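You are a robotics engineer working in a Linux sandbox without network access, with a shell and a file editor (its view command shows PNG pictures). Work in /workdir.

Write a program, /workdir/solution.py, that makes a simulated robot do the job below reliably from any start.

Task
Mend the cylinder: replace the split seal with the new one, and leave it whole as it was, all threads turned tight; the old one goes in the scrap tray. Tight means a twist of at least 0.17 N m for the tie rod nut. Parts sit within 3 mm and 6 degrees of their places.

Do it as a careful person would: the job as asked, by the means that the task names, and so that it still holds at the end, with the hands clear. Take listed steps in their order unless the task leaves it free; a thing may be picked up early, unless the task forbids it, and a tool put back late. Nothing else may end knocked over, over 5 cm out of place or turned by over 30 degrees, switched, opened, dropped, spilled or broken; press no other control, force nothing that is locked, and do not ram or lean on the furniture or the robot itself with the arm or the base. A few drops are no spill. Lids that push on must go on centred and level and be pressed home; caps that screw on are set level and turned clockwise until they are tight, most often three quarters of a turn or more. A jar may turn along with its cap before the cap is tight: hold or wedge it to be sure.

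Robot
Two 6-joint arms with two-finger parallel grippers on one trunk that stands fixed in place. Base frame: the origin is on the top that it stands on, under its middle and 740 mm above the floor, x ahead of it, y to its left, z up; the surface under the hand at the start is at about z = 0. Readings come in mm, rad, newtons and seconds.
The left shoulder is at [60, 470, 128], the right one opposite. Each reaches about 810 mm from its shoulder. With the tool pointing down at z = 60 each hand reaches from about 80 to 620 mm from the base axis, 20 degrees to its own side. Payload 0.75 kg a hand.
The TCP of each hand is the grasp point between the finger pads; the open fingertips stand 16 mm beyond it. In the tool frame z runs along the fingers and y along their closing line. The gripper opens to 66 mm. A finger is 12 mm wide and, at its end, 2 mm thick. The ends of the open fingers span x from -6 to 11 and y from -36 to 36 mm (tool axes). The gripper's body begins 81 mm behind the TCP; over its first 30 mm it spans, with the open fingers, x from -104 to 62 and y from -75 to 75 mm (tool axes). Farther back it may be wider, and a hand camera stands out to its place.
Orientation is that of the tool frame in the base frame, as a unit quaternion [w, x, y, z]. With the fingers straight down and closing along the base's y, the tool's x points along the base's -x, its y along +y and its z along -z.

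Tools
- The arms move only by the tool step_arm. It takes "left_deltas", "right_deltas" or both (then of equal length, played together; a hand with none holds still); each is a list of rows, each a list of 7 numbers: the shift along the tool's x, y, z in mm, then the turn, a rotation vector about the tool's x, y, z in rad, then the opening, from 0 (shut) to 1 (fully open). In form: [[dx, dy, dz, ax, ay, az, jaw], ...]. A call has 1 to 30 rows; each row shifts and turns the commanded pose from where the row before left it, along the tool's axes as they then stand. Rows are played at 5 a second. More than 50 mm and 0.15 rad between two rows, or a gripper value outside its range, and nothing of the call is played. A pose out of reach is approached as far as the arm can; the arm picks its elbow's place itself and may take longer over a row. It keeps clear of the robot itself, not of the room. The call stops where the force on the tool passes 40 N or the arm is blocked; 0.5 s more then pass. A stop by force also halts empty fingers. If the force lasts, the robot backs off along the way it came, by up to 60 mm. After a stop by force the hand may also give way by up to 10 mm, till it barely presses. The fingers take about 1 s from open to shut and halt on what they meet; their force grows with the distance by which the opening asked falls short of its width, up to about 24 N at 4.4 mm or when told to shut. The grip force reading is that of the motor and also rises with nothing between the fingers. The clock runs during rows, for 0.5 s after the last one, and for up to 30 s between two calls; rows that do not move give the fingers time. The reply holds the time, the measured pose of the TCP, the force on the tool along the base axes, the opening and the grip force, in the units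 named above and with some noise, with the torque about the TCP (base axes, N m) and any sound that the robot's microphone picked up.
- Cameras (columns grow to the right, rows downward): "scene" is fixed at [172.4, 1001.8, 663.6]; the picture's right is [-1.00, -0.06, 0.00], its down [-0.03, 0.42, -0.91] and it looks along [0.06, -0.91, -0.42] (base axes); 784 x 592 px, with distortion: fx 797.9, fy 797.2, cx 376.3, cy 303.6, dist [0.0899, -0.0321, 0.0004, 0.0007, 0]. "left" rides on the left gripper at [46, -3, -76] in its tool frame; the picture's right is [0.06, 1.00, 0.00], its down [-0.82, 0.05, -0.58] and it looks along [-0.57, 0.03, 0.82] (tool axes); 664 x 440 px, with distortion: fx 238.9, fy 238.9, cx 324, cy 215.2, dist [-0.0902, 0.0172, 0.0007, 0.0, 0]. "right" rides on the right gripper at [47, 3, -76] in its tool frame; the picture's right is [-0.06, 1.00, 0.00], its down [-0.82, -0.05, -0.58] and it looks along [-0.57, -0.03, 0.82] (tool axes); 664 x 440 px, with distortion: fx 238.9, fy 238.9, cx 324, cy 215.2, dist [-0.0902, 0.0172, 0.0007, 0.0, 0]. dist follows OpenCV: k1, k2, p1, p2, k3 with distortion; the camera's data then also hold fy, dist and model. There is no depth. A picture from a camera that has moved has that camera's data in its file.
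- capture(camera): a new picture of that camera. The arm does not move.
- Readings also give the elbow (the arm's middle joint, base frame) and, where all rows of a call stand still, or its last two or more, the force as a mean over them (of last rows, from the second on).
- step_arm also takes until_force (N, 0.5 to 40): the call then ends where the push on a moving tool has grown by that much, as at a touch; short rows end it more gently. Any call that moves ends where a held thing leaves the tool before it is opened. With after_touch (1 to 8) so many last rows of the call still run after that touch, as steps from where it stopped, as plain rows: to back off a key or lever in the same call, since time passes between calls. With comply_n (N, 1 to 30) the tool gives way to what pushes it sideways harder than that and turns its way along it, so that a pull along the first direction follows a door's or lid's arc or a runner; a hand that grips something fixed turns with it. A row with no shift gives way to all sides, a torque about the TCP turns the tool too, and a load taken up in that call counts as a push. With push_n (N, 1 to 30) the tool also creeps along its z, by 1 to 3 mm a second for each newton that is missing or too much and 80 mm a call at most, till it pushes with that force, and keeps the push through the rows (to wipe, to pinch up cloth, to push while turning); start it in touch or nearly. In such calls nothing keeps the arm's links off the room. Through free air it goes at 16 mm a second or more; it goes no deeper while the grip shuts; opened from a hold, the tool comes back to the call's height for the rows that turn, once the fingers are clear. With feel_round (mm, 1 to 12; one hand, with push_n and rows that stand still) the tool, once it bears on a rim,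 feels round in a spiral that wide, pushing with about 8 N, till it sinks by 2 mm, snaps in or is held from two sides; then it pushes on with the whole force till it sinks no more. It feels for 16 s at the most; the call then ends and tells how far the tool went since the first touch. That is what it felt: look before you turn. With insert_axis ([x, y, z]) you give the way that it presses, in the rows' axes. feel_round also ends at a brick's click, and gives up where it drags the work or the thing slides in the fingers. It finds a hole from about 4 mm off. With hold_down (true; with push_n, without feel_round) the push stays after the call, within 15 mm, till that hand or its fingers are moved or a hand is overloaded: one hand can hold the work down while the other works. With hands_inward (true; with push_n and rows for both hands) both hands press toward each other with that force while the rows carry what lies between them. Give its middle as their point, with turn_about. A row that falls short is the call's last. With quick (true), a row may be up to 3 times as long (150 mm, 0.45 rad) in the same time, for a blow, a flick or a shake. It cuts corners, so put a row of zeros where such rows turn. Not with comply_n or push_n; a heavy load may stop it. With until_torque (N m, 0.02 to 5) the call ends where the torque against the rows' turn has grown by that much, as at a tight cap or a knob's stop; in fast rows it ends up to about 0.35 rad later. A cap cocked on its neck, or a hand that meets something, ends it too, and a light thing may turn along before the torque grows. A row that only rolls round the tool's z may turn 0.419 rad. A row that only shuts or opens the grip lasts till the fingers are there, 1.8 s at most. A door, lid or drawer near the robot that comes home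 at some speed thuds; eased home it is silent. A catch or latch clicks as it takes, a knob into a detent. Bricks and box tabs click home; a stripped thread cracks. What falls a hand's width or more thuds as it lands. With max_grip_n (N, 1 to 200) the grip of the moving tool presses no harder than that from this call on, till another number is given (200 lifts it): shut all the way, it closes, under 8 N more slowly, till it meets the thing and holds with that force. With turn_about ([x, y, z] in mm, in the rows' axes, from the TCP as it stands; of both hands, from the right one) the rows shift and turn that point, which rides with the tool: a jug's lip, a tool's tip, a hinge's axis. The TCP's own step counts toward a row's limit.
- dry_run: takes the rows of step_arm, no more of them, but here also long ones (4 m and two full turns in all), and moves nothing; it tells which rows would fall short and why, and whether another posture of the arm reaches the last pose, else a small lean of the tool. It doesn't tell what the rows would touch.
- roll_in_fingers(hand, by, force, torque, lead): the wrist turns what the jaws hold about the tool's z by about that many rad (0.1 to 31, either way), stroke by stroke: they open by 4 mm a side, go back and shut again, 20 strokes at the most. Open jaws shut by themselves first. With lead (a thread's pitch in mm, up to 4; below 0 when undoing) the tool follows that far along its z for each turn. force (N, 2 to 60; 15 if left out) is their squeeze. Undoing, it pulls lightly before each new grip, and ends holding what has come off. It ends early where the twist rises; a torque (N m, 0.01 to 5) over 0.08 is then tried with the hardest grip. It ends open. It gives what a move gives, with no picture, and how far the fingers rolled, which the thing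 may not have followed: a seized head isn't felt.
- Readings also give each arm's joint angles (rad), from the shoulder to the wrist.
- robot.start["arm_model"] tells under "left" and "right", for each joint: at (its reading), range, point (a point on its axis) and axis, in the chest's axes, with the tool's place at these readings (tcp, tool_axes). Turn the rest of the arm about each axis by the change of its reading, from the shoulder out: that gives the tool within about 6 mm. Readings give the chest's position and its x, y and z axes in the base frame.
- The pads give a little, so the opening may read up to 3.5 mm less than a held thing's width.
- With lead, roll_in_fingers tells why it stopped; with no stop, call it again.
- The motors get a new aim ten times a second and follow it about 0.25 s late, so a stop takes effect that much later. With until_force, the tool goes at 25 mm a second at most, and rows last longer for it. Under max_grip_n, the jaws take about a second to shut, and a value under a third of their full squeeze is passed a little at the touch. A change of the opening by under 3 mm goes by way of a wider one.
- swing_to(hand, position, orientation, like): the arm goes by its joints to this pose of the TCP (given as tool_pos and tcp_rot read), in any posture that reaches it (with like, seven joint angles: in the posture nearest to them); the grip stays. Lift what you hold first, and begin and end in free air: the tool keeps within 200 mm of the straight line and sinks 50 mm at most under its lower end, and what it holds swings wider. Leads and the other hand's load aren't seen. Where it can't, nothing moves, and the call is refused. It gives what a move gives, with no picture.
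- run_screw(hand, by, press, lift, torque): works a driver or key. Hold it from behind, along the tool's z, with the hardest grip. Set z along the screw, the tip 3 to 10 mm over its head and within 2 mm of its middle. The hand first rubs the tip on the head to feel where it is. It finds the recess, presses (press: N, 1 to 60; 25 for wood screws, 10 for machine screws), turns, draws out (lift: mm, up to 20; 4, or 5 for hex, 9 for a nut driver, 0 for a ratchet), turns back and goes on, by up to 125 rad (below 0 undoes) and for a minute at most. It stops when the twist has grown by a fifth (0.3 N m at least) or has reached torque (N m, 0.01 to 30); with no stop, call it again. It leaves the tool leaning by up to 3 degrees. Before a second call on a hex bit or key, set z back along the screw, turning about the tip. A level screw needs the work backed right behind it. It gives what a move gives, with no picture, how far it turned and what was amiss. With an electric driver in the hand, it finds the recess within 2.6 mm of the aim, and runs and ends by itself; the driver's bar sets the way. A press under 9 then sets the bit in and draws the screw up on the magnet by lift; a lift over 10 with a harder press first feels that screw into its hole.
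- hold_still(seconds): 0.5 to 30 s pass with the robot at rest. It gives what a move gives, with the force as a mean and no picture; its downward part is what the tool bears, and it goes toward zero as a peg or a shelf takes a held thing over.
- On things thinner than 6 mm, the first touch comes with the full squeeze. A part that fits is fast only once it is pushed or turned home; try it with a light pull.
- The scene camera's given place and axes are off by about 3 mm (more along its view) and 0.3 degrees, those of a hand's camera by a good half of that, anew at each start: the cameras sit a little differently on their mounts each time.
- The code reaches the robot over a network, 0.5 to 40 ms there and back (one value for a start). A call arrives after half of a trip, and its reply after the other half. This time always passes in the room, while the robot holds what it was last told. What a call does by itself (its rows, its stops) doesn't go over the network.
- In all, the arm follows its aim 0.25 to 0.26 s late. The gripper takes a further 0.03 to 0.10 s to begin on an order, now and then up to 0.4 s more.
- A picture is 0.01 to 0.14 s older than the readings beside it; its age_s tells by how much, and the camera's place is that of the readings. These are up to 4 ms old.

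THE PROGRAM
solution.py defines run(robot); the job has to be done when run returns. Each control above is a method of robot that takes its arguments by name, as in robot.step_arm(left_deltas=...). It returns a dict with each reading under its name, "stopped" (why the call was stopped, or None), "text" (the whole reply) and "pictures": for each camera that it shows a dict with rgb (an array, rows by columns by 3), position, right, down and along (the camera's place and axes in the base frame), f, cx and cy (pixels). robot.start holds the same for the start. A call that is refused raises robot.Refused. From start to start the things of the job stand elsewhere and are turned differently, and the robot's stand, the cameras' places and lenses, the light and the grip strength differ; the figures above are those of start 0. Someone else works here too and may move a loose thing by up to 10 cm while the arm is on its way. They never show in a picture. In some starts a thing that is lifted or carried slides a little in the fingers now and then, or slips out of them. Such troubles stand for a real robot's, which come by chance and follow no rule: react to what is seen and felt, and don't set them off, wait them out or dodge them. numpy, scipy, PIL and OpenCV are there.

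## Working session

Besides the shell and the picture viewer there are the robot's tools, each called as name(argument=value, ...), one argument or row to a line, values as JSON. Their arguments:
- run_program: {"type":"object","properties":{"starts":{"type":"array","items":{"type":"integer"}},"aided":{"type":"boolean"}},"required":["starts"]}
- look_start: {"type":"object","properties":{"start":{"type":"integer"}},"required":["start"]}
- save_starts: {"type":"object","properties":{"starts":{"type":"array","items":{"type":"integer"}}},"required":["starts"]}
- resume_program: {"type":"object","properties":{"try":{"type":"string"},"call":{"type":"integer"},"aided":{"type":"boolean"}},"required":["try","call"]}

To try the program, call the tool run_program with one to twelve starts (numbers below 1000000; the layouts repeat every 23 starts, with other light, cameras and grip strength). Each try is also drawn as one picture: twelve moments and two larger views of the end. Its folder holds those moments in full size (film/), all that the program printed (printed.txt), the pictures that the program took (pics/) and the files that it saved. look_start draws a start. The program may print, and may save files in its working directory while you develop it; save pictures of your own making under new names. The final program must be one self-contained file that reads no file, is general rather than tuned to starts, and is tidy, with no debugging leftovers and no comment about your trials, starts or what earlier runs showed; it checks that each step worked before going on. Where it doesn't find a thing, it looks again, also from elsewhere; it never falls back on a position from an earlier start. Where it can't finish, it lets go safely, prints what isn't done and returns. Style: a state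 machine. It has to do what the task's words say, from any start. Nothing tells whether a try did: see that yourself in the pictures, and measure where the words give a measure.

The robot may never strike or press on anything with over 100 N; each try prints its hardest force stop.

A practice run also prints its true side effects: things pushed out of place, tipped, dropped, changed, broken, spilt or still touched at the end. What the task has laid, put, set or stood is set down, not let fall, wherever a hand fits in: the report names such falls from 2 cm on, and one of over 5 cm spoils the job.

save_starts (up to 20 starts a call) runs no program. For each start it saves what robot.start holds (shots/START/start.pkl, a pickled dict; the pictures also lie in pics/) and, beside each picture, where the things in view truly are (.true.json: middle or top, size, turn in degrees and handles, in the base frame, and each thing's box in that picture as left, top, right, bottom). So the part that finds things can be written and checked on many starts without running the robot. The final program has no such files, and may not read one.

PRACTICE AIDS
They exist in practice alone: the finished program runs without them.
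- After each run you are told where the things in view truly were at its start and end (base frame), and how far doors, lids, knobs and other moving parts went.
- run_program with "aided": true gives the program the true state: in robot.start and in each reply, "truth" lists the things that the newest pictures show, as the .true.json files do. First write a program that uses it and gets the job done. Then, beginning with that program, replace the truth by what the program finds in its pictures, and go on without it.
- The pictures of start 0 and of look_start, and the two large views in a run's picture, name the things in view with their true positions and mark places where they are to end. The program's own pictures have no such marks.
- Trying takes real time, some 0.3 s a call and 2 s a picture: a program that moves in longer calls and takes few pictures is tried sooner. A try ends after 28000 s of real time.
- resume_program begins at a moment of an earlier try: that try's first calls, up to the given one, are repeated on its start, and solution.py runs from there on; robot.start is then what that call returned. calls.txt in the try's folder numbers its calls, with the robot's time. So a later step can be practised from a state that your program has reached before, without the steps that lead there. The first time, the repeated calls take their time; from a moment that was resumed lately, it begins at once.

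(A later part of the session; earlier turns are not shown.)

run_program(
  starts=[146,147,148,149,207,208,209,210,211,212,213,214],
  aided=true,
)

```text
start 146: the program ran to its end; ended at 1578 s after 1034 calls; force stops 0; side effects: none; picture: runs/032_start146/film.png
truly, at the start (base frame, mm): piston rod middle [243.0, -100.0, 98.0], turned -90.0 degrees; new seal middle [102.0, -105.0, 7.0], turned -154.0 degrees; cylinder barrel middle [243.0, -100.0, 74.0], turned -90.0 degrees; cylinder head middle [237.0, -100.0, 129.0], turned -90.0 degrees; tie rod nut middle [215.0, -72.0, 143.0], turned -90.0 degrees; tie rod nut middle [271.0, -72.0, 143.0], turned -90.0 degrees; tie rod nut middle [215.0, -128.0, 143.0], turned -90.0 degrees; tie rod nut middle [271.0, -128.0, 143.0], turned -90.0 degrees; scrap tray top [243.0, -390.0, 4.0], turned -90.0 degrees; bellows cup middle [348.0, 445.0, 15.0], turned -90.0 degrees; bellows cup middle [348.0, 510.0, 15.0], turned -90.0 degrees; brass stem nut middle [278.0, 445.0, 7.0], turned -90.0 degrees; scrap tray middle [243.0, -390.0, 11.0], turned -90.0 degrees; brass stem nut middle [278.0, 510.0, 7.0], turned -90.0 degrees; backing plate middle [206.0, 450.0, 16.0], turned -90.0 degrees; bellows cup middle [348.0, 380.0, 15.0], turned -90.0 degrees
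truly, at the end (base frame, mm): piston rod middle [243.0, -100.0, 98.0], turned -90.0 degrees; new seal middle [243.0, -100.0, 57.0], turned 55.0 degrees; cylinder barrel middle [243.0, -100.0, 74.0], turned -90.0 degrees; cylinder head middle [237.0, -100.0, 129.0], turned -90.0 degrees; tie rod nut middle [215.0, -72.0, 143.0], turned -178.0 degrees; tie rod nut middle [271.0, -72.0, 143.0], turned -92.0 degrees; tie rod nut middle [215.0, -128.0, 143.0], turned -153.0 degrees; tie rod nut middle [271.0, -128.0, 143.0], turned -179.0 degrees; split seal middle [245.0, -393.0, 11.0], turned -121.0 degrees; scrap tray top [243.0, -390.0, 4.0], turned -90.0 degrees; backing plate middle [206.0, 450.0, 16.0], turned -90.0 degrees; brass stem nut middle [278.0, 380.0, 7.0], turned -90.0 degrees; brass stem nut middle [278.0, 445.0, 7.0], turned -90.0 degrees; plate rest middle [206.0, 450.0, 6.0], turned -90.0 degrees; bellows cup middle [348.0, 380.0, 15.0], turned -90.0 degrees; bellows cup middle [348.0, 445.0, 15.0], turned -90.0 degrees

start 147: the program ran to its end; ended at 1585 s after 1069 calls; force stops 0; side effects: none; picture: runs/032_start147/film.png
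truly, at the start (base frame, mm): piston rod middle [243.0, -100.0, 98.0], turned -90.0 degrees; new seal middle [59.0, -147.0, 7.0], turned -18.0 degrees; cylinder barrel middle [243.0, -100.0, 74.0], turned -90.0 degrees; cylinder head middle [237.0, -100.0, 129.0], turned -90.0 degrees; tie rod nut middle [215.0, -72.0, 143.0], turned -90.0 degrees; tie rod nut middle [271.0, -72.0, 143.0], turned -90.0 degrees; tie rod nut middle [215.0, -128.0, 143.0], turned -90.0 degrees; tie rod nut middle [271.0, -128.0, 143.0], turned -90.0 degrees; scrap tray top [243.0, -390.0, 4.0], turned -90.0 degrees; bellows cup middle [348.0, 445.0, 15.0], turned -90.0 degrees; bellows cup middle [348.0, 510.0, 15.0], turned -90.0 degrees; bellows cup middle [348.0, 380.0, 15.0], turned -90.0 degrees; brass stem nut middle [278.0, 445.0, 7.0], turned -90.0 degrees; brass stem nut middle [278.0, 510.0, 7.0], turned -90.0 degrees; scrap tray middle [243.0, -390.0, 11.0], turned -90.0 degrees; brass stem nut middle [278.0, 380.0, 7.0], turned -90.0 degrees
truly, at the end (base frame, mm): piston rod middle [243.0, -100.0, 98.0], turned -90.0 degrees; cylinder barrel middle [243.0, -100.0, 74.0], turned -89.0 degrees; cylinder head middle [237.0, -100.0, 129.0], turned -90.0 degrees; tie rod nut middle [215.0, -72.0, 143.0], turned -37.0 degrees; tie rod nut middle [271.0, -72.0, 143.0], turned -165.0 degrees; tie rod nut middle [215.0, -128.0, 143.0], turned 105.0 degrees; tie rod nut middle [271.0, -128.0, 143.0], turned -153.0 degrees; split seal middle [241.0, -386.0, 11.0], turned 61.0 degrees; scrap tray top [243.0, -390.0, 4.0], turned -90.0 degrees; backing plate middle [206.0, 450.0, 16.0], turned -90.0 degrees; brass stem nut middle [278.0, 380.0, 7.0], turned -90.0 degrees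; brass stem nut middle [278.0, 445.0, 7.0], turned -90.0 degrees; leaflet middle [551.0, -116.0, 133.0], turned -90.0 degrees; bellows cup middle [348.0, 380.0, 15.0], turned -90.0 degrees; plate rest middle [206.0, 450.0, 6.0], turned -90.0 degrees; bellows cup middle [348.0, 445.0, 15.0], turned -90.0 degrees
Setback: the third nut is not as it was last seen.

start 148: the program ran to its end; ended at 1837 s after 1205 calls; force stops 0; side effects: none; picture: runs/032_start148/film.png
truly, at the start (base frame, mm): piston rod middle [243.0, 0.0, 98.0], turned -90.0 degrees; new seal middle [132.0, -129.0, 7.0], turned -86.0 degrees; cylinder barrel middle [243.0, 0.0, 74.0], turned -90.0 degrees; cylinder head middle [237.0, 0.0, 129.0], turned -90.0 degrees; tie rod nut middle [215.0, 28.0, 143.0], turned -90.0 degrees; tie rod nut middle [271.0, 28.0, 143.0], turned -90.0 degrees; tie rod nut middle [215.0, -28.0, 143.0], turned -90.0 degrees; tie rod nut middle [271.0, -28.0, 143.0], turned -90.0 degrees; scrap tray top [243.0, -290.0, 4.0], turned -90.0 degrees; scrap tray middle [243.0, -290.0, 11.0], turned -90.0 degrees; leaflet middle [510.0, 6.0, 133.0], turned -93.0 degrees; yellow-capped suction cup middle [68.0, -230.0, 22.0], turned -80.0 degrees
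truly, at the end (base frame, mm): piston rod middle [243.0, 0.0, 98.0], turned -90.0 degrees; cylinder barrel middle [243.0, 0.0, 74.0], turned -90.0 degrees; cylinder head middle [237.0, 0.0, 129.0], turned -90.0 degrees; tie rod nut middle [215.0, 28.0, 143.0], turned 141.0 degrees; tie rod nut middle [271.0, 28.0, 143.0], turned -180.0 degrees; tie rod nut middle [215.0, -28.0, 143.0], turned 121.0 degrees; tie rod nut middle [271.0, -28.0, 143.0], turned 120.0 degrees; split seal middle [244.0, -289.0, 11.0], turned 87.0 degrees; scrap tray top [243.0, -290.0, 4.0], turned -90.0 degrees; leaflet middle [510.0, 6.0, 133.0], turned -93.0 degrees; brass stem nut middle [278.0, 480.0, 7.0], turned -90.0 degrees; bellows cup middle [348.0, 480.0, 15.0], turned -90.0 degrees; backing plate middle [206.0, 550.0, 16.0], turned -90.0 degrees; brass stem nut middle [278.0, 545.0, 7.0], turned -90.0 degrees; plate rest middle [206.0, 550.0, 6.0], turned -90.0 degrees; scrap tray middle [243.0, -290.0, 11.0], turned -90.0 degrees
Setback: the fingers are 18 mm apart, not on the first nut.

start 149: the program ran to its end; ended at 1836 s after 1200 calls; force stops 0; side effects: none; picture: runs/032_start149/film.png
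truly, at the start (base frame, mm): piston rod middle [243.0, 0.0, 98.0], turned -90.0 degrees; new seal middle [108.0, -55.0, 7.0], turned -174.0 degrees; cylinder barrel middle [243.0, 0.0, 74.0], turned -90.0 degrees; cylinder head middle [237.0, 0.0, 129.0], turned -90.0 degrees; tie rod nut middle [215.0, 28.0, 143.0], turned -90.0 degrees; tie rod nut middle [271.0, 28.0, 143.0], turned -90.0 degrees; tie rod nut middle [215.0, -28.0, 143.0], turned -90.0 degrees; tie rod nut middle [271.0, -28.0, 143.0], turned -90.0 degrees; scrap tray top [286.0, -146.0, 4.0], turned 92.0 degrees; scrap tray middle [286.0, -146.0, 11.0], turned 92.0 degrees; leaflet middle [531.0, 74.0, 133.0], turned -74.0 degrees
truly, at the end (base frame, mm): piston rod middle [243.0, 0.0, 98.0], turned -90.0 degrees; cylinder barrel middle [243.0, 0.0, 74.0], turned -90.0 degrees; cylinder head middle [237.0, 0.0, 129.0], turned -90.0 degrees; tie rod nut middle [215.0, 28.0, 143.0], turned 147.0 degrees; tie rod nut middle [271.0, 28.0, 143.0], turned -164.0 degrees; tie rod nut middle [215.0, -28.0, 143.0], turned 151.0 degrees; tie rod nut middle [271.0, -28.0, 143.0], turned 126.0 degrees; split seal middle [290.0, -146.0, 11.0], turned 132.0 degrees; scrap tray top [286.0, -146.0, 4.0], turned 92.0 degrees; scrap tray middle [286.0, -146.0, 11.0], turned 92.0 degrees; leaflet middle [531.0, 74.0, 133.0], turned -74.0 degrees; brass stem nut middle [278.0, 480.0, 7.0], turned -90.0 degrees; bellows cup middle [348.0, 480.0, 15.0], turned -90.0 degrees; backing plate middle [206.0, 550.0, 16.0], turned -90.0 degrees; brass stem nut middle [278.0, 545.0, 7.0], turned -90.0 degrees; plate rest middle [206.0, 550.0, 6.0], turned -90.0 degrees
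Setback: the fingers are 5 mm apart, not on the fourth nut.
Setback: the fingers are 18 mm apart, not on the first nut.

start 207: the program ran to its end; ended at 405 s after 234 calls; force stops 0; side effects: none; picture: runs/032_start207/film.png
truly, at the start (base frame, mm): piston rod middle [243.0, 0.0, 98.0], turned -90.0 degrees; new seal middle [122.0, -71.0, 7.0], turned -128.0 degrees; cylinder barrel middle [243.0, 0.0, 74.0], turned -90.0 degrees; cylinder head middle [237.0, 0.0, 129.0], turned -90.0 degrees; tie rod nut middle [215.0, 28.0, 143.0], turned -90.0 degrees; tie rod nut middle [271.0, 28.0, 143.0], turned -90.0 degrees; tie rod nut middle [215.0, -28.0, 143.0], turned -90.0 degrees; tie rod nut middle [271.0, -28.0, 143.0], turned -90.0 degrees; scrap tray top [262.0, -176.0, 4.0], turned -56.0 degrees; scrap tray middle [262.0, -176.0, 11.0], turned -56.0 degrees; leaflet middle [571.0, -73.0, 133.0], turned -101.0 degrees; yellow-capped suction cup middle [68.0, -230.0, 22.0], turned -80.0 degrees
truly, at the end (base frame, mm): piston rod middle [243.0, 0.0, 98.0], turned -90.0 degrees; new seal middle [122.0, -71.0, 7.0], turned -128.0 degrees; cylinder barrel middle [243.0, 0.0, 74.0], turned -90.0 degrees; cylinder head middle [237.0, 0.0, 130.0], turned -90.0 degrees; tie rod nut middle [215.0, 28.0, 143.0], turned -90.0 degrees; tie rod nut middle [120.0, 440.0, 11.0], turned 34.0 degrees; tie rod nut middle [215.0, -28.0, 143.0], turned -90.0 degrees; tie rod nut middle [271.0, -28.0, 143.0], turned -90.0 degrees; scrap tray top [262.0, -176.0, 4.0], turned -56.0 degrees; leaflet middle [571.0, -73.0, 133.0], turned -101.0 degrees; brass stem nut middle [278.0, 480.0, 7.0], turned -90.0 degrees; scrap tray middle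 [262.0, -176.0, 11.0], turned -56.0 degrees; bellows cup middle [348.0, 480.0, 15.0], turned -90.0 degrees; backing plate middle [206.0, 550.0, 16.0], turned -90.0 degrees; brass stem nut middle [278.0, 545.0, 7.0], turned -90.0 degrees; bellows cup middle [348.0, 545.0, 15.0], turned -90.0 degrees
Setback: dropped.
Setback: the first nut is not found.
Setback: the first nut is not found.
Setback: the first nut is not found.
Setback: the first nut is not found.
Setback: the first nut is not found.

start 208: the program ran to its end; ended at 638 s after 396 calls; force stops 0; side effects: none; picture: runs/032_start208/film.png
truly, at the start (base frame, mm): piston rod middle [243.0, -100.0, 98.0], turned -90.0 degrees; new seal middle [132.0, -213.0, 7.0], turned 105.0 degrees; cylinder barrel middle [243.0, -100.0, 74.0], turned -90.0 degrees; cylinder head middle [237.0, -100.0, 129.0], turned -90.0 degrees; tie rod nut middle [215.0, -72.0, 143.0], turned -90.0 degrees; tie rod nut middle [271.0, -72.0, 143.0], turned -90.0 degrees; tie rod nut middle [215.0, -128.0, 143.0], turned -90.0 degrees; tie rod nut middle [271.0, -128.0, 143.0], turned -90.0 degrees; scrap tray top [243.0, -390.0, 4.0], turned -90.0 degrees; scrap tray middle [243.0, -390.0, 11.0], turned -90.0 degrees; bellows cup middle [348.0, 445.0, 15.0], turned -90.0 degrees; bellows cup middle [348.0, 510.0, 15.0], turned -90.0 degrees; brass stem nut middle [278.0, 445.0, 7.0], turned -90.0 degrees; brass stem nut middle [278.0, 510.0, 7.0], turned -90.0 degrees; backing plate middle [206.0, 450.0, 16.0], turned -90.0 degrees; bellows cup middle [348.0, 380.0, 15.0], turned -90.0 degrees
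truly, at the end (base frame, mm): piston rod middle [243.0, -100.0, 98.0], turned -90.0 degrees; new seal middle [109.0, -203.0, 7.0], turned 105.0 degrees; cylinder barrel middle [243.0, -100.0, 74.0], turned -90.0 degrees; cylinder head middle [237.0, -100.0, 130.0], turned -90.0 degrees; tie rod nut middle [259.0, 12.0, 11.0], turned -48.0 degrees; tie rod nut middle [271.0, -72.0, 143.0], turned -24.0 degrees; tie rod nut middle [138.0, -227.0, 11.0], turned -22.0 degrees; tie rod nut middle [317.0, -235.0, 11.0], turned -174.0 degrees; scrap tray top [243.0, -390.0, 4.0], turned -90.0 degrees; yellow-capped suction cup middle [68.0, -330.0, 22.0], turned -80.0 degrees; backing plate middle [206.0, 450.0, 16.0], turned -90.0 degrees; brass stem nut middle [278.0, 380.0, 7.0], turned -90.0 degrees; brass stem nut middle [278.0, 445.0, 7.0], turned -90.0 degrees; bellows cup middle [348.0, 380.0, 15.0], turned -90.0 degrees; plate rest middle [206.0, 450.0, 6.0], turned -90.0 degrees; bellows cup middle [348.0, 445.0, 15.0], turned -90.0 degrees
Setback: dropped.
Setback: dropped.
Setback: dropped.
Setback: the first nut is not as it was last seen.
Setback: neither hand can get at the second nut.
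Setback: neither hand can get at the second nut.
Setback: neither hand can get at the second nut.
Setback: neither hand can get at the second nut.
Setback: neither hand can get at the second nut.

start 209: the program ran to its end; ended at 518 s after 332 calls; force stops 0; side effects: cy nut1 is still touched; picture: runs/032_start209/film.png
truly, at the start (base frame, mm): piston rod middle [243.0, -100.0, 98.0], turned -90.0 degrees; new seal middle [183.0, 10.0, 7.0], turned 108.0 degrees; cylinder barrel middle [243.0, -100.0, 74.0], turned -90.0 degrees; cylinder head middle [237.0, -100.0, 129.0], turned -90.0 degrees; tie rod nut middle [215.0, -72.0, 143.0], turned -90.0 degrees; tie rod nut middle [271.0, -72.0, 143.0], turned -90.0 degrees; tie rod nut middle [215.0, -128.0, 143.0], turned -90.0 degrees; tie rod nut middle [271.0, -128.0, 143.0], turned -90.0 degrees; scrap tray top [206.0, -347.0, 4.0], turned 132.0 degrees; bellows cup middle [348.0, 445.0, 15.0], turned -90.0 degrees; bellows cup middle [348.0, 510.0, 15.0], turned -90.0 degrees; brass stem nut middle [278.0, 445.0, 7.0], turned -90.0 degrees; brass stem nut middle [278.0, 510.0, 7.0], turned -90.0 degrees; backing plate middle [206.0, 450.0, 16.0], turned -90.0 degrees; bellows cup middle [348.0, 380.0, 15.0], turned -90.0 degrees; brass stem nut middle [278.0, 380.0, 7.0], turned -90.0 degrees
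truly, at the end (base frame, mm): piston rod middle [243.0, -100.0, 98.0], turned -90.0 degrees; new seal middle [183.0, 10.0, 7.0], turned 108.0 degrees; cylinder barrel middle [243.0, -100.0, 74.0], turned -90.0 degrees; cylinder head middle [237.0, -100.0, 130.0], turned -90.0 degrees; tie rod nut middle [224.0, -78.0, 148.0], turned 22.0 degrees; tie rod nut middle [266.0, -82.0, 145.0], turned -9.0 degrees; tie rod nut middle [344.0, -219.0, 11.0], turned 0.0 degrees; tie rod nut middle [117.0, -183.0, 11.0], turned -107.0 degrees; scrap tray top [206.0, -347.0, 4.0], turned 132.0 degrees; leaflet middle [489.0, -27.0, 133.0], turned -105.0 degrees; backing plate middle [206.0, 450.0, 16.0], turned -90.0 degrees; brass stem nut middle [278.0, 380.0, 7.0], turned -90.0 degrees; brass stem nut middle [278.0, 445.0, 7.0], turned -90.0 degrees; plate rest middle [206.0, 450.0, 6.0], turned -90.0 degrees; bellows cup middle [348.0, 380.0, 15.0], turned -90.0 degrees; bellows cup middle [348.0, 445.0, 15.0], turned -90.0 degrees
Setback: dropped.
Setback: dropped.
Setback: dropped.
Setback: the first nut is not as it was last seen.
Setback: the fingers shut to 28 mm, not on the first nut.
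Setback: the fingers shut to 28 mm, not on the first nut.
Setback: the fingers shut to 26 mm, not on the first nut.
Setback: the fingers shut to 25 mm, not on the first nut.

start 210: the program ran to its end; ended at 346 s after 212 calls; force stops 0; side effects: none; picture: runs/032_start210/film.png
truly, at the start (base frame, mm): piston rod middle [243.0, 0.0, 98.0], turned -90.0 degrees; new seal middle [76.0, -81.0, 7.0], turned 63.0 degrees; cylinder barrel middle [243.0, 0.0, 74.0], turned -90.0 degrees; cylinder head middle [237.0, 0.0, 129.0], turned -90.0 degrees; tie rod nut middle [215.0, 28.0, 143.0], turned -90.0 degrees; tie rod nut middle [271.0, 28.0, 143.0], turned -90.0 degrees; tie rod nut middle [215.0, -28.0, 143.0], turned -90.0 degrees; tie rod nut middle [271.0, -28.0, 143.0], turned -90.0 degrees; scrap tray top [243.0, -290.0, 4.0], turned -90.0 degrees; scrap tray middle [243.0, -290.0, 11.0], turned -90.0 degrees; leaflet middle [537.0, 103.0, 133.0], turned -89.0 degrees; yellow-capped suction cup middle [68.0, -230.0, 22.0], turned -80.0 degrees
truly, at the end (base frame, mm): piston rod middle [243.0, 0.0, 98.0], turned -90.0 degrees; new seal middle [76.0, -81.0, 7.0], turned 63.0 degrees; cylinder barrel middle [243.0, 0.0, 74.0], turned -90.0 degrees; cylinder head middle [237.0, 0.0, 130.0], turned -90.0 degrees; tie rod nut middle [215.0, 28.0, 143.0], turned -90.0 degrees; tie rod nut middle [414.0, 537.0, 11.0], turned -152.0 degrees; tie rod nut middle [215.0, -28.0, 143.0], turned -90.0 degrees; tie rod nut middle [271.0, -28.0, 143.0], turned -90.0 degrees; scrap tray top [243.0, -290.0, 4.0], turned -90.0 degrees; brass stem nut middle [278.0, 480.0, 7.0], turned -90.0 degrees; bellows cup middle [348.0,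 480.0, 15.0], turned -90.0 degrees; brass stem nut middle [278.0, 545.0, 7.0], turned -90.0 degrees; bellows cup middle [348.0, 545.0, 15.0], turned -90.0 degrees; leaflet middle [537.0, 103.0, 133.0], turned -89.0 degrees; scrap tray middle [243.0, -290.0, 11.0], turned -90.0 degrees; brass stem nut middle [278.0, 610.0, 7.0], turned -90.0 degrees
Setback: dropped.
Setback: the fingers are 0 mm apart, not on the first nut.
Setback: stopped in row 14 (left hand): the held thing left the tool; the commanded pose is now the measured one.
Setback: the first nut is not found.
Setback: the first nut is not found.
Setback: the first nut is not found.

start 211: the program ran to its end; ended at 528 s after 326 calls; force stops 0; side effects: none; picture: runs/032_start211/film.png
truly, at the start (base frame, mm): piston rod middle [243.0, 0.0, 98.0], turned -90.0 degrees; new seal middle [311.0, -159.0, 7.0], turned 177.0 degrees; cylinder barrel middle [243.0, 0.0, 74.0], turned -90.0 degrees; cylinder head middle [237.0, 0.0, 129.0], turned -90.0 degrees; tie rod nut middle [215.0, 28.0, 143.0], turned -90.0 degrees; tie rod nut middle [271.0, 28.0, 143.0], turned -90.0 degrees; tie rod nut middle [215.0, -28.0, 143.0], turned -90.0 degrees; tie rod nut middle [271.0, -28.0, 143.0], turned -90.0 degrees; scrap tray top [180.0, -187.0, 4.0], turned 7.0 degrees; scrap tray middle [180.0, -187.0, 11.0], turned 7.0 degrees; leaflet middle [517.0, -71.0, 133.0], turned -70.0 degrees; yellow-capped suction cup middle [68.0, -230.0, 22.0], turned -80.0 degrees
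truly, at the end (base frame, mm): piston rod middle [243.0, 0.0, 98.0], turned -90.0 degrees; new seal middle [311.0, -159.0, 7.0], turned 177.0 degrees; cylinder barrel middle [243.0, 0.0, 74.0], turned -90.0 degrees; cylinder head middle [237.0, 0.0, 130.0], turned -90.0 degrees; tie rod nut middle [321.0, -39.0, 11.0], turned 5.0 degrees; tie rod nut middle [396.0, -330.0, 11.0], turned 87.0 degrees; tie rod nut middle [309.0, -363.0, 11.0], turned 166.0 degrees; scrap tray top [180.0, -187.0, 4.0], turned 7.0 degrees; leaflet middle [518.0, -71.0, 133.0], turned -71.0 degrees; scrap tray middle [180.0, -187.0, 11.0], turned 7.0 degrees; yellow-capped suction cup middle [68.0, -230.0, 22.0], turned -80.0 degrees
Setback: dropped.
Setback: dropped.
Setback: the fingers are 0 mm apart, not on the second nut.
Setback: dropped.
Setback: neither hand can get at the first nut.
Setback: neither hand can get at the first nut.
Setback: neither hand can get at the first nut.
Setback: neither hand can get at the first nut.
Setback: neither hand can get at the first nut.

start 212: the program ran to its end; ended at 1643 s after 1121 calls; force stops 0; side effects: cy scrap was pushed out of place; picture: runs/032_start212/film.png
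truly, at the start (base frame, mm): piston rod middle [243.0, -100.0, 98.0], turned -90.0 degrees; new seal middle [356.0, -78.0, 7.0], turned -105.0 degrees; cylinder barrel middle [243.0, -100.0, 74.0], turned -90.0 degrees; cylinder head middle [237.0, -100.0, 129.0], turned -90.0 degrees; tie rod nut middle [215.0, -72.0, 143.0], turned -90.0 degrees; tie rod nut middle [271.0, -72.0, 143.0], turned -90.0 degrees; tie rod nut middle [215.0, -128.0, 143.0], turned -90.0 degrees; tie rod nut middle [271.0, -128.0, 143.0], turned -90.0 degrees; scrap tray top [230.0, -348.0, 4.0], turned -153.0 degrees; bellows cup middle [348.0, 445.0, 15.0], turned -90.0 degrees; bellows cup middle [348.0, 510.0, 15.0], turned -90.0 degrees; brass stem nut middle [278.0, 445.0, 7.0], turned -90.0 degrees; brass stem nut middle [278.0, 510.0, 7.0], turned -90.0 degrees; backing plate middle [206.0, 450.0, 16.0], turned -90.0 degrees; bellows cup middle [348.0, 380.0, 15.0], turned -90.0 degrees; brass stem nut middle [278.0, 380.0, 7.0], turned -90.0 degrees
truly, at the end (base frame, mm): piston rod middle [243.0, -100.0, 98.0], turned -90.0 degrees; new seal middle [356.0, -78.0, 7.0], turned -105.0 degrees; cylinder barrel middle [243.0, -100.0, 74.0], turned -90.0 degrees; cylinder head middle [237.0, -100.0, 129.0], turned -90.0 degrees; tie rod nut middle [215.0, -72.0, 143.0], turned -33.0 degrees; tie rod nut middle [271.0, -72.0, 143.0], turned 136.0 degrees; tie rod nut middle [215.0, -128.0, 143.0], turned -125.0 degrees; tie rod nut middle [271.0, -128.0, 143.0], turned -143.0 degrees; scrap tray top [204.0, -399.0, 4.0], turned -148.0 degrees; leaflet middle [512.0, -72.0, 133.0], turned -91.0 degrees; backing plate middle [206.0, 450.0, 16.0], turned -90.0 degrees;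 brass stem nut middle [278.0, 380.0, 7.0], turned -90.0 degrees; brass stem nut middle [278.0, 445.0, 7.0], turned -90.0 degrees; plate rest middle [206.0, 450.0, 6.0], turned -90.0 degrees; bellows cup middle [348.0, 380.0, 15.0], turned -90.0 degrees; bellows cup middle [348.0, 445.0, 15.0], turned -90.0 degrees
Setback: dropped.
Setback: dropped.
Setback: dropped.
Setback: the fingers are 0 mm apart, not on the third nut.
Setback: the first nut is not as it was last seen.
Setback: the first nut is not as it was last seen.
Setback: the first nut is not as it was last seen.
Setback: the second nut has left the fingers.
Setback: the fingers are 18 mm apart, not on the fourth nut.

start 213: the program ran to its end; ended at 767 s after 466 calls; force stops 0; side effects: none; picture: runs/032_start213/film.png
truly, at the start (base frame, mm): piston rod middle [243.0, -100.0, 98.0], turned -90.0 degrees; new seal middle [76.0, -134.0, 7.0], turned -179.0 degrees; cylinder barrel middle [243.0, -100.0, 74.0], turned -90.0 degrees; cylinder head middle [237.0, -100.0, 129.0], turned -90.0 degrees; tie rod nut middle [215.0, -72.0, 143.0], turned -90.0 degrees; tie rod nut middle [271.0, -72.0, 143.0], turned -90.0 degrees; tie rod nut middle [215.0, -128.0, 143.0], turned -90.0 degrees; tie rod nut middle [271.0, -128.0, 143.0], turned -90.0 degrees; scrap tray top [209.0, -294.0, 4.0], turned 170.0 degrees; bellows cup middle [348.0, 445.0, 15.0], turned -90.0 degrees; scrap tray middle [209.0, -294.0, 11.0], turned 170.0 degrees; bellows cup middle [348.0, 510.0, 15.0], turned -90.0 degrees; brass stem nut middle [278.0, 445.0, 7.0], turned -90.0 degrees; brass stem nut middle [278.0, 510.0, 7.0], turned -90.0 degrees; backing plate middle [206.0, 450.0,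 16.0], turned -90.0 degrees; bellows cup middle [348.0, 380.0, 15.0], turned -90.0 degrees
truly, at the end (base frame, mm): piston rod middle [243.0, -100.0, 98.0], turned -90.0 degrees; new seal middle [76.0, -134.0, 7.0], turned -179.0 degrees; cylinder barrel middle [243.0, -100.0, 74.0], turned -90.0 degrees; cylinder head middle [237.0, -100.0, 130.0], turned -90.0 degrees; tie rod nut middle [234.0, -71.0, 143.0], turned 99.0 degrees; tie rod nut middle [271.0, -72.0, 143.0], turned -66.0 degrees; tie rod nut middle [215.0, -128.0, 143.0], turned 97.0 degrees; scrap tray top [209.0, -294.0, 4.0], turned 170.0 degrees; backing plate middle [206.0, 450.0, 16.0], turned -90.0 degrees; brass stem nut middle [278.0, 380.0, 7.0], turned -90.0 degrees; brass stem nut middle [278.0, 445.0, 7.0], turned -90.0 degrees; plate rest middle [206.0, 450.0, 6.0], turned -90.0 degrees; bellows cup middle [348.0, 380.0, 15.0], turned -90.0 degrees; bellows cup middle [348.0, 445.0, 15.0], turned -90.0 degrees; scrap tray middle [209.0, -294.0, 11.0], turned 170.0 degrees; brass stem nut middle [278.0, 510.0, 7.0], turned -90.0 degrees
Setback: dropped.
Setback: dropped.
Setback: the fingers are 0 mm apart, not on the second nut.
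Setback: dropped.
Setback: neither hand can get at the third nut.
Setback: neither hand can get at the third nut.
Setback: neither hand can get at the third nut.
Setback: neither hand can get at the third nut.
Setback: neither hand can get at the third nut.

start 214: the program ran to its end; ended at 510 s after 305 calls; force stops 0; side effects: none; picture: runs/032_start214/film.png
truly, at the start (base frame, mm): piston rod middle [243.0, -100.0, 98.0], turned -90.0 degrees; new seal middle [135.0, -40.0, 7.0], turned 106.0 degrees; cylinder barrel middle [243.0, -100.0, 74.0], turned -90.0 degrees; cylinder head middle [237.0, -100.0, 129.0], turned -90.0 degrees; tie rod nut middle [215.0, -72.0, 143.0], turned -90.0 degrees; tie rod nut middle [271.0, -72.0, 143.0], turned -90.0 degrees; tie rod nut middle [215.0, -128.0, 143.0], turned -90.0 degrees; tie rod nut middle [271.0, -128.0, 143.0], turned -90.0 degrees; scrap tray top [203.0, -309.0, 4.0], turned -122.0 degrees; bellows cup middle [348.0, 445.0, 15.0], turned -90.0 degrees; bellows cup middle [348.0, 510.0, 15.0], turned -90.0 degrees; bellows cup middle [348.0, 380.0, 15.0], turned -90.0 degrees; brass stem nut middle [278.0, 445.0, 7.0], turned -90.0 degrees; brass stem nut middle [278.0, 510.0, 7.0], turned -90.0 degrees; scrap tray middle [203.0, -309.0, 11.0], turned -122.0 degrees; brass stem nut middle [278.0, 380.0, 7.0], turned -90.0 degrees
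truly, at the end (base frame, mm): piston rod middle [243.0, -100.0, 98.0], turned -90.0 degrees; new seal middle [135.0, -40.0, 7.0], turned 106.0 degrees; cylinder barrel middle [243.0, -100.0, 74.0], turned -90.0 degrees; cylinder head middle [237.0, -100.0, 130.0], turned -90.0 degrees; tie rod nut middle [244.0, -66.0, 143.0], turned -85.0 degrees; tie rod nut middle [320.0, -121.0, 11.0], turned 94.0 degrees; tie rod nut middle [41.0, -302.0, 11.0], turned -72.0 degrees; tie rod nut middle [113.0, -186.0, 11.0], turned -94.0 degrees; scrap tray top [203.0, -309.0, 4.0], turned -122.0 degrees; leaflet middle [449.0, -85.0, 133.0], turned -91.0 degrees; backing plate middle [206.0, 450.0, 16.0], turned -90.0 degrees; brass stem nut middle [278.0, 380.0, 7.0], turned -90.0 degrees; brass stem nut middle [278.0, 445.0, 7.0], turned -90.0 degrees; plate rest middle [206.0, 450.0, 6.0], turned -90.0 degrees; bellows cup middle [348.0, 380.0, 15.0], turned -90.0 degrees; bellows cup middle [348.0, 445.0, 15.0], turned -90.0 degrees
Setback: dropped.
Setback: dropped.
Setback: dropped.
Setback: neither hand can get at the first nut.
Setback: neither hand can get at the first nut.
Setback: neither hand can get at the first nut.
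Setback: neither hand can get at the first nut.
Setback: neither hand can get at the first nut.
```

```bash
cd /workdir; ls; ls runs | tail -20; grep -H CHECK runs/032_*/log.txt; wc -l src/*.py
```

```text
dev
pics
runs
shots
solution.py
src
start0
tools
v
029_start123
029_start124
029_start125
029_start126
030_start117
031_start140
031_start141
031_start145
032_start146
032_start147
032_start148
032_start149
032_start207
032_start208
032_start209
032_start210
032_start211
032_start212
032_start213
032_start214
runs/032_start146/log.txt:CHECK first nut -90.0 grip -90.0 0.27:0 0.24:1 0.24:1 0.22:2 0.25:2 0.18:2 0.15:2 0.17:2 0.11:2 0.09:2 -0.02:2 0.07:2 after -92.0
runs/032_start146/log.txt:CHECK second nut -152.0 grip -152.0 0.25:0 0.26:0 0.23:1 0.19:1 0.13:1 -0.01:1 0.02:1 0.10:1 0.18:1 0.17:1 0.27:1 0.28:1 after -153.0
runs/032_start146/log.txt:CHECK third nut -175.0 grip -175.0 0.10:0 0.08:0 0.07:0 0.13:0 0.23:0 0.22:0 0.29:1 0.31:1 0.38:2 0.36:2 0.33:3 after -178.0
runs/032_start146/log.txt:CHECK fourth nut -176.0 grip -176.0 0.23:0 0.31:0 0.34:0 0.36:1 0.31:1 0.36:2 0.29:2 0.28:3 after -179.0
runs/032_start147/log.txt:CHECK first nut -163.0 grip -163.0 0.32:1 0.37:1 0.34:2 0.34:3 after -166.0
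runs/032_start147/log.txt:CHECK second nut 105.0 grip 105.0 0.31:0 0.22:0 0.23:0 0.21:0 0.09:0 0.14:0 0.04:0 0.11:0 0.27:0 0.31:0 0.30:0 0.45:0 after 105.0
runs/032_start147/log.txt:CHECK third nut -35.0 grip -35.0 0.24:0 0.20:0 0.20:0 0.15:0 0.09:1 0.11:1 0.04:0 0.06:0 0.18:1 0.28:1 0.31:1 0.36:2 after -37.0
runs/032_start147/log.txt:CHECK fourth nut -151.0 grip -151.0 0.17:0 0.24:0 0.17:0 -0.04:0 0.11:0 0.03:0 0.14:0 0.22:1 0.19:1 0.34:1 0.32:2 0.40:2 after -153.0
runs/032_start148/log.txt:CHECK first nut -178.0 grip -178.0 0.24:0 0.25:1 0.22:1 0.20:1 0.08:1 0.12:1 0.15:1 0.18:1 0.20:1 0.26:1 0.26:2 0.31:2 after -180.0
runs/032_start148/log.txt:CHECK second nut 122.0 grip 122.0 0.13:0 0.22:0 0.20:0 0.26:0 0.31:0 0.29:0 0.27:0 0.25:0 0.25:1 0.22:1 0.12:1 0.24:1 after 121.0
runs/032_start148/log.txt:CHECK third nut 141.0 grip 141.0 0.18:0 0.18:0 0.16:0 0.16:0 0.15:0 0.11:0 0.09:0 0.06:0 0.04:0 0.01:0 0.07:0 0.11:0 after 141.0
runs/032_start148/log.txt:CHECK fourth nut 123.0 grip 123.0 0.22:1 0.21:1 0.22:1 0.23:2 0.18:2 0.22:2 0.19:2 0.08:2 0.20:2 0.27:3 after 120.0
runs/032_start149/log.txt:CHECK first nut -163.0 grip -163.0 0.07:0 0.04:0 -0.00:0 0.06:0 0.09:0 0.13:0 0.23:0 0.24:0 0.28:0 0.28:1 0.27:1 0.24:1 after -164.0
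runs/032_start149/log.txt:CHECK second nut 151.0 grip 151.0 0.11:0 0.01:0 0.02:0 0.02:0 0.07:0 0.19:0 0.19:0 0.25:0 0.23:0 0.31:0 0.24:0 0.29:0 after 151.0
runs/032_start149/log.txt:CHECK third nut 148.0 grip 148.0 0.17:0 0.11:0 0.11:0 0.09:0 0.08:0 0.07:0 0.06:0 0.05:0 0.14:0 0.22:1 0.25:1 0.27:1 after 147.0
runs/032_start149/log.txt:CHECK fourth nut 127.0 grip 127.0 0.23:0 0.23:0 0.19:0 0.16:0 0.26:1 0.07:1 0.09:1 0.24:1 0.17:1 0.15:1 0.20:1 0.22:1 after 126.0
runs/032_start212/log.txt:CHECK first nut 137.0 grip 137.0 0.19:0 0.22:0 0.15:0 0.16:0 0.12:0 -0.00:0 0.06:0 0.15:0 0.19:0 0.25:1 0.27:1 0.29:1 after 136.0
runs/032_start212/log.txt:CHECK second nut -122.0 grip -122.0 0.23:1 0.20:1 0.28:1 0.30:1 0.28:2 0.13:2 0.22:2 0.31:2 0.23:2 0.25:2 0.29:2 0.30:3 after -125.0
runs/032_start212/log.txt:CHECK third nut -31.0 grip -31.0 0.14:0 0.06:0 0.03:0 0.12:0 0.06:0 0.14:0 0.17:1 0.18:1 0.28:1 0.27:1 0.29:1 0.28:2 after -33.0
runs/032_start212/log.txt:CHECK fourth nut -141.0 grip -141.0 0.07:0 0.13:0 0.24:0 0.26:0 0.27:0 0.30:1 0.31:1 0.29:1 0.24:1 0.25:2 0.24:2 0.12:2 after -143.0
    86 src/a_geometry.py
   336 src/b_vision.py
    62 src/c_models.py
   324 src/d_arm.py
   107 src/e_bench.py
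    98 src/f_search.py
   495 src/g_cell.py
   203 src/h_plan.py
   466 src/i_job.py
  2177 total
```

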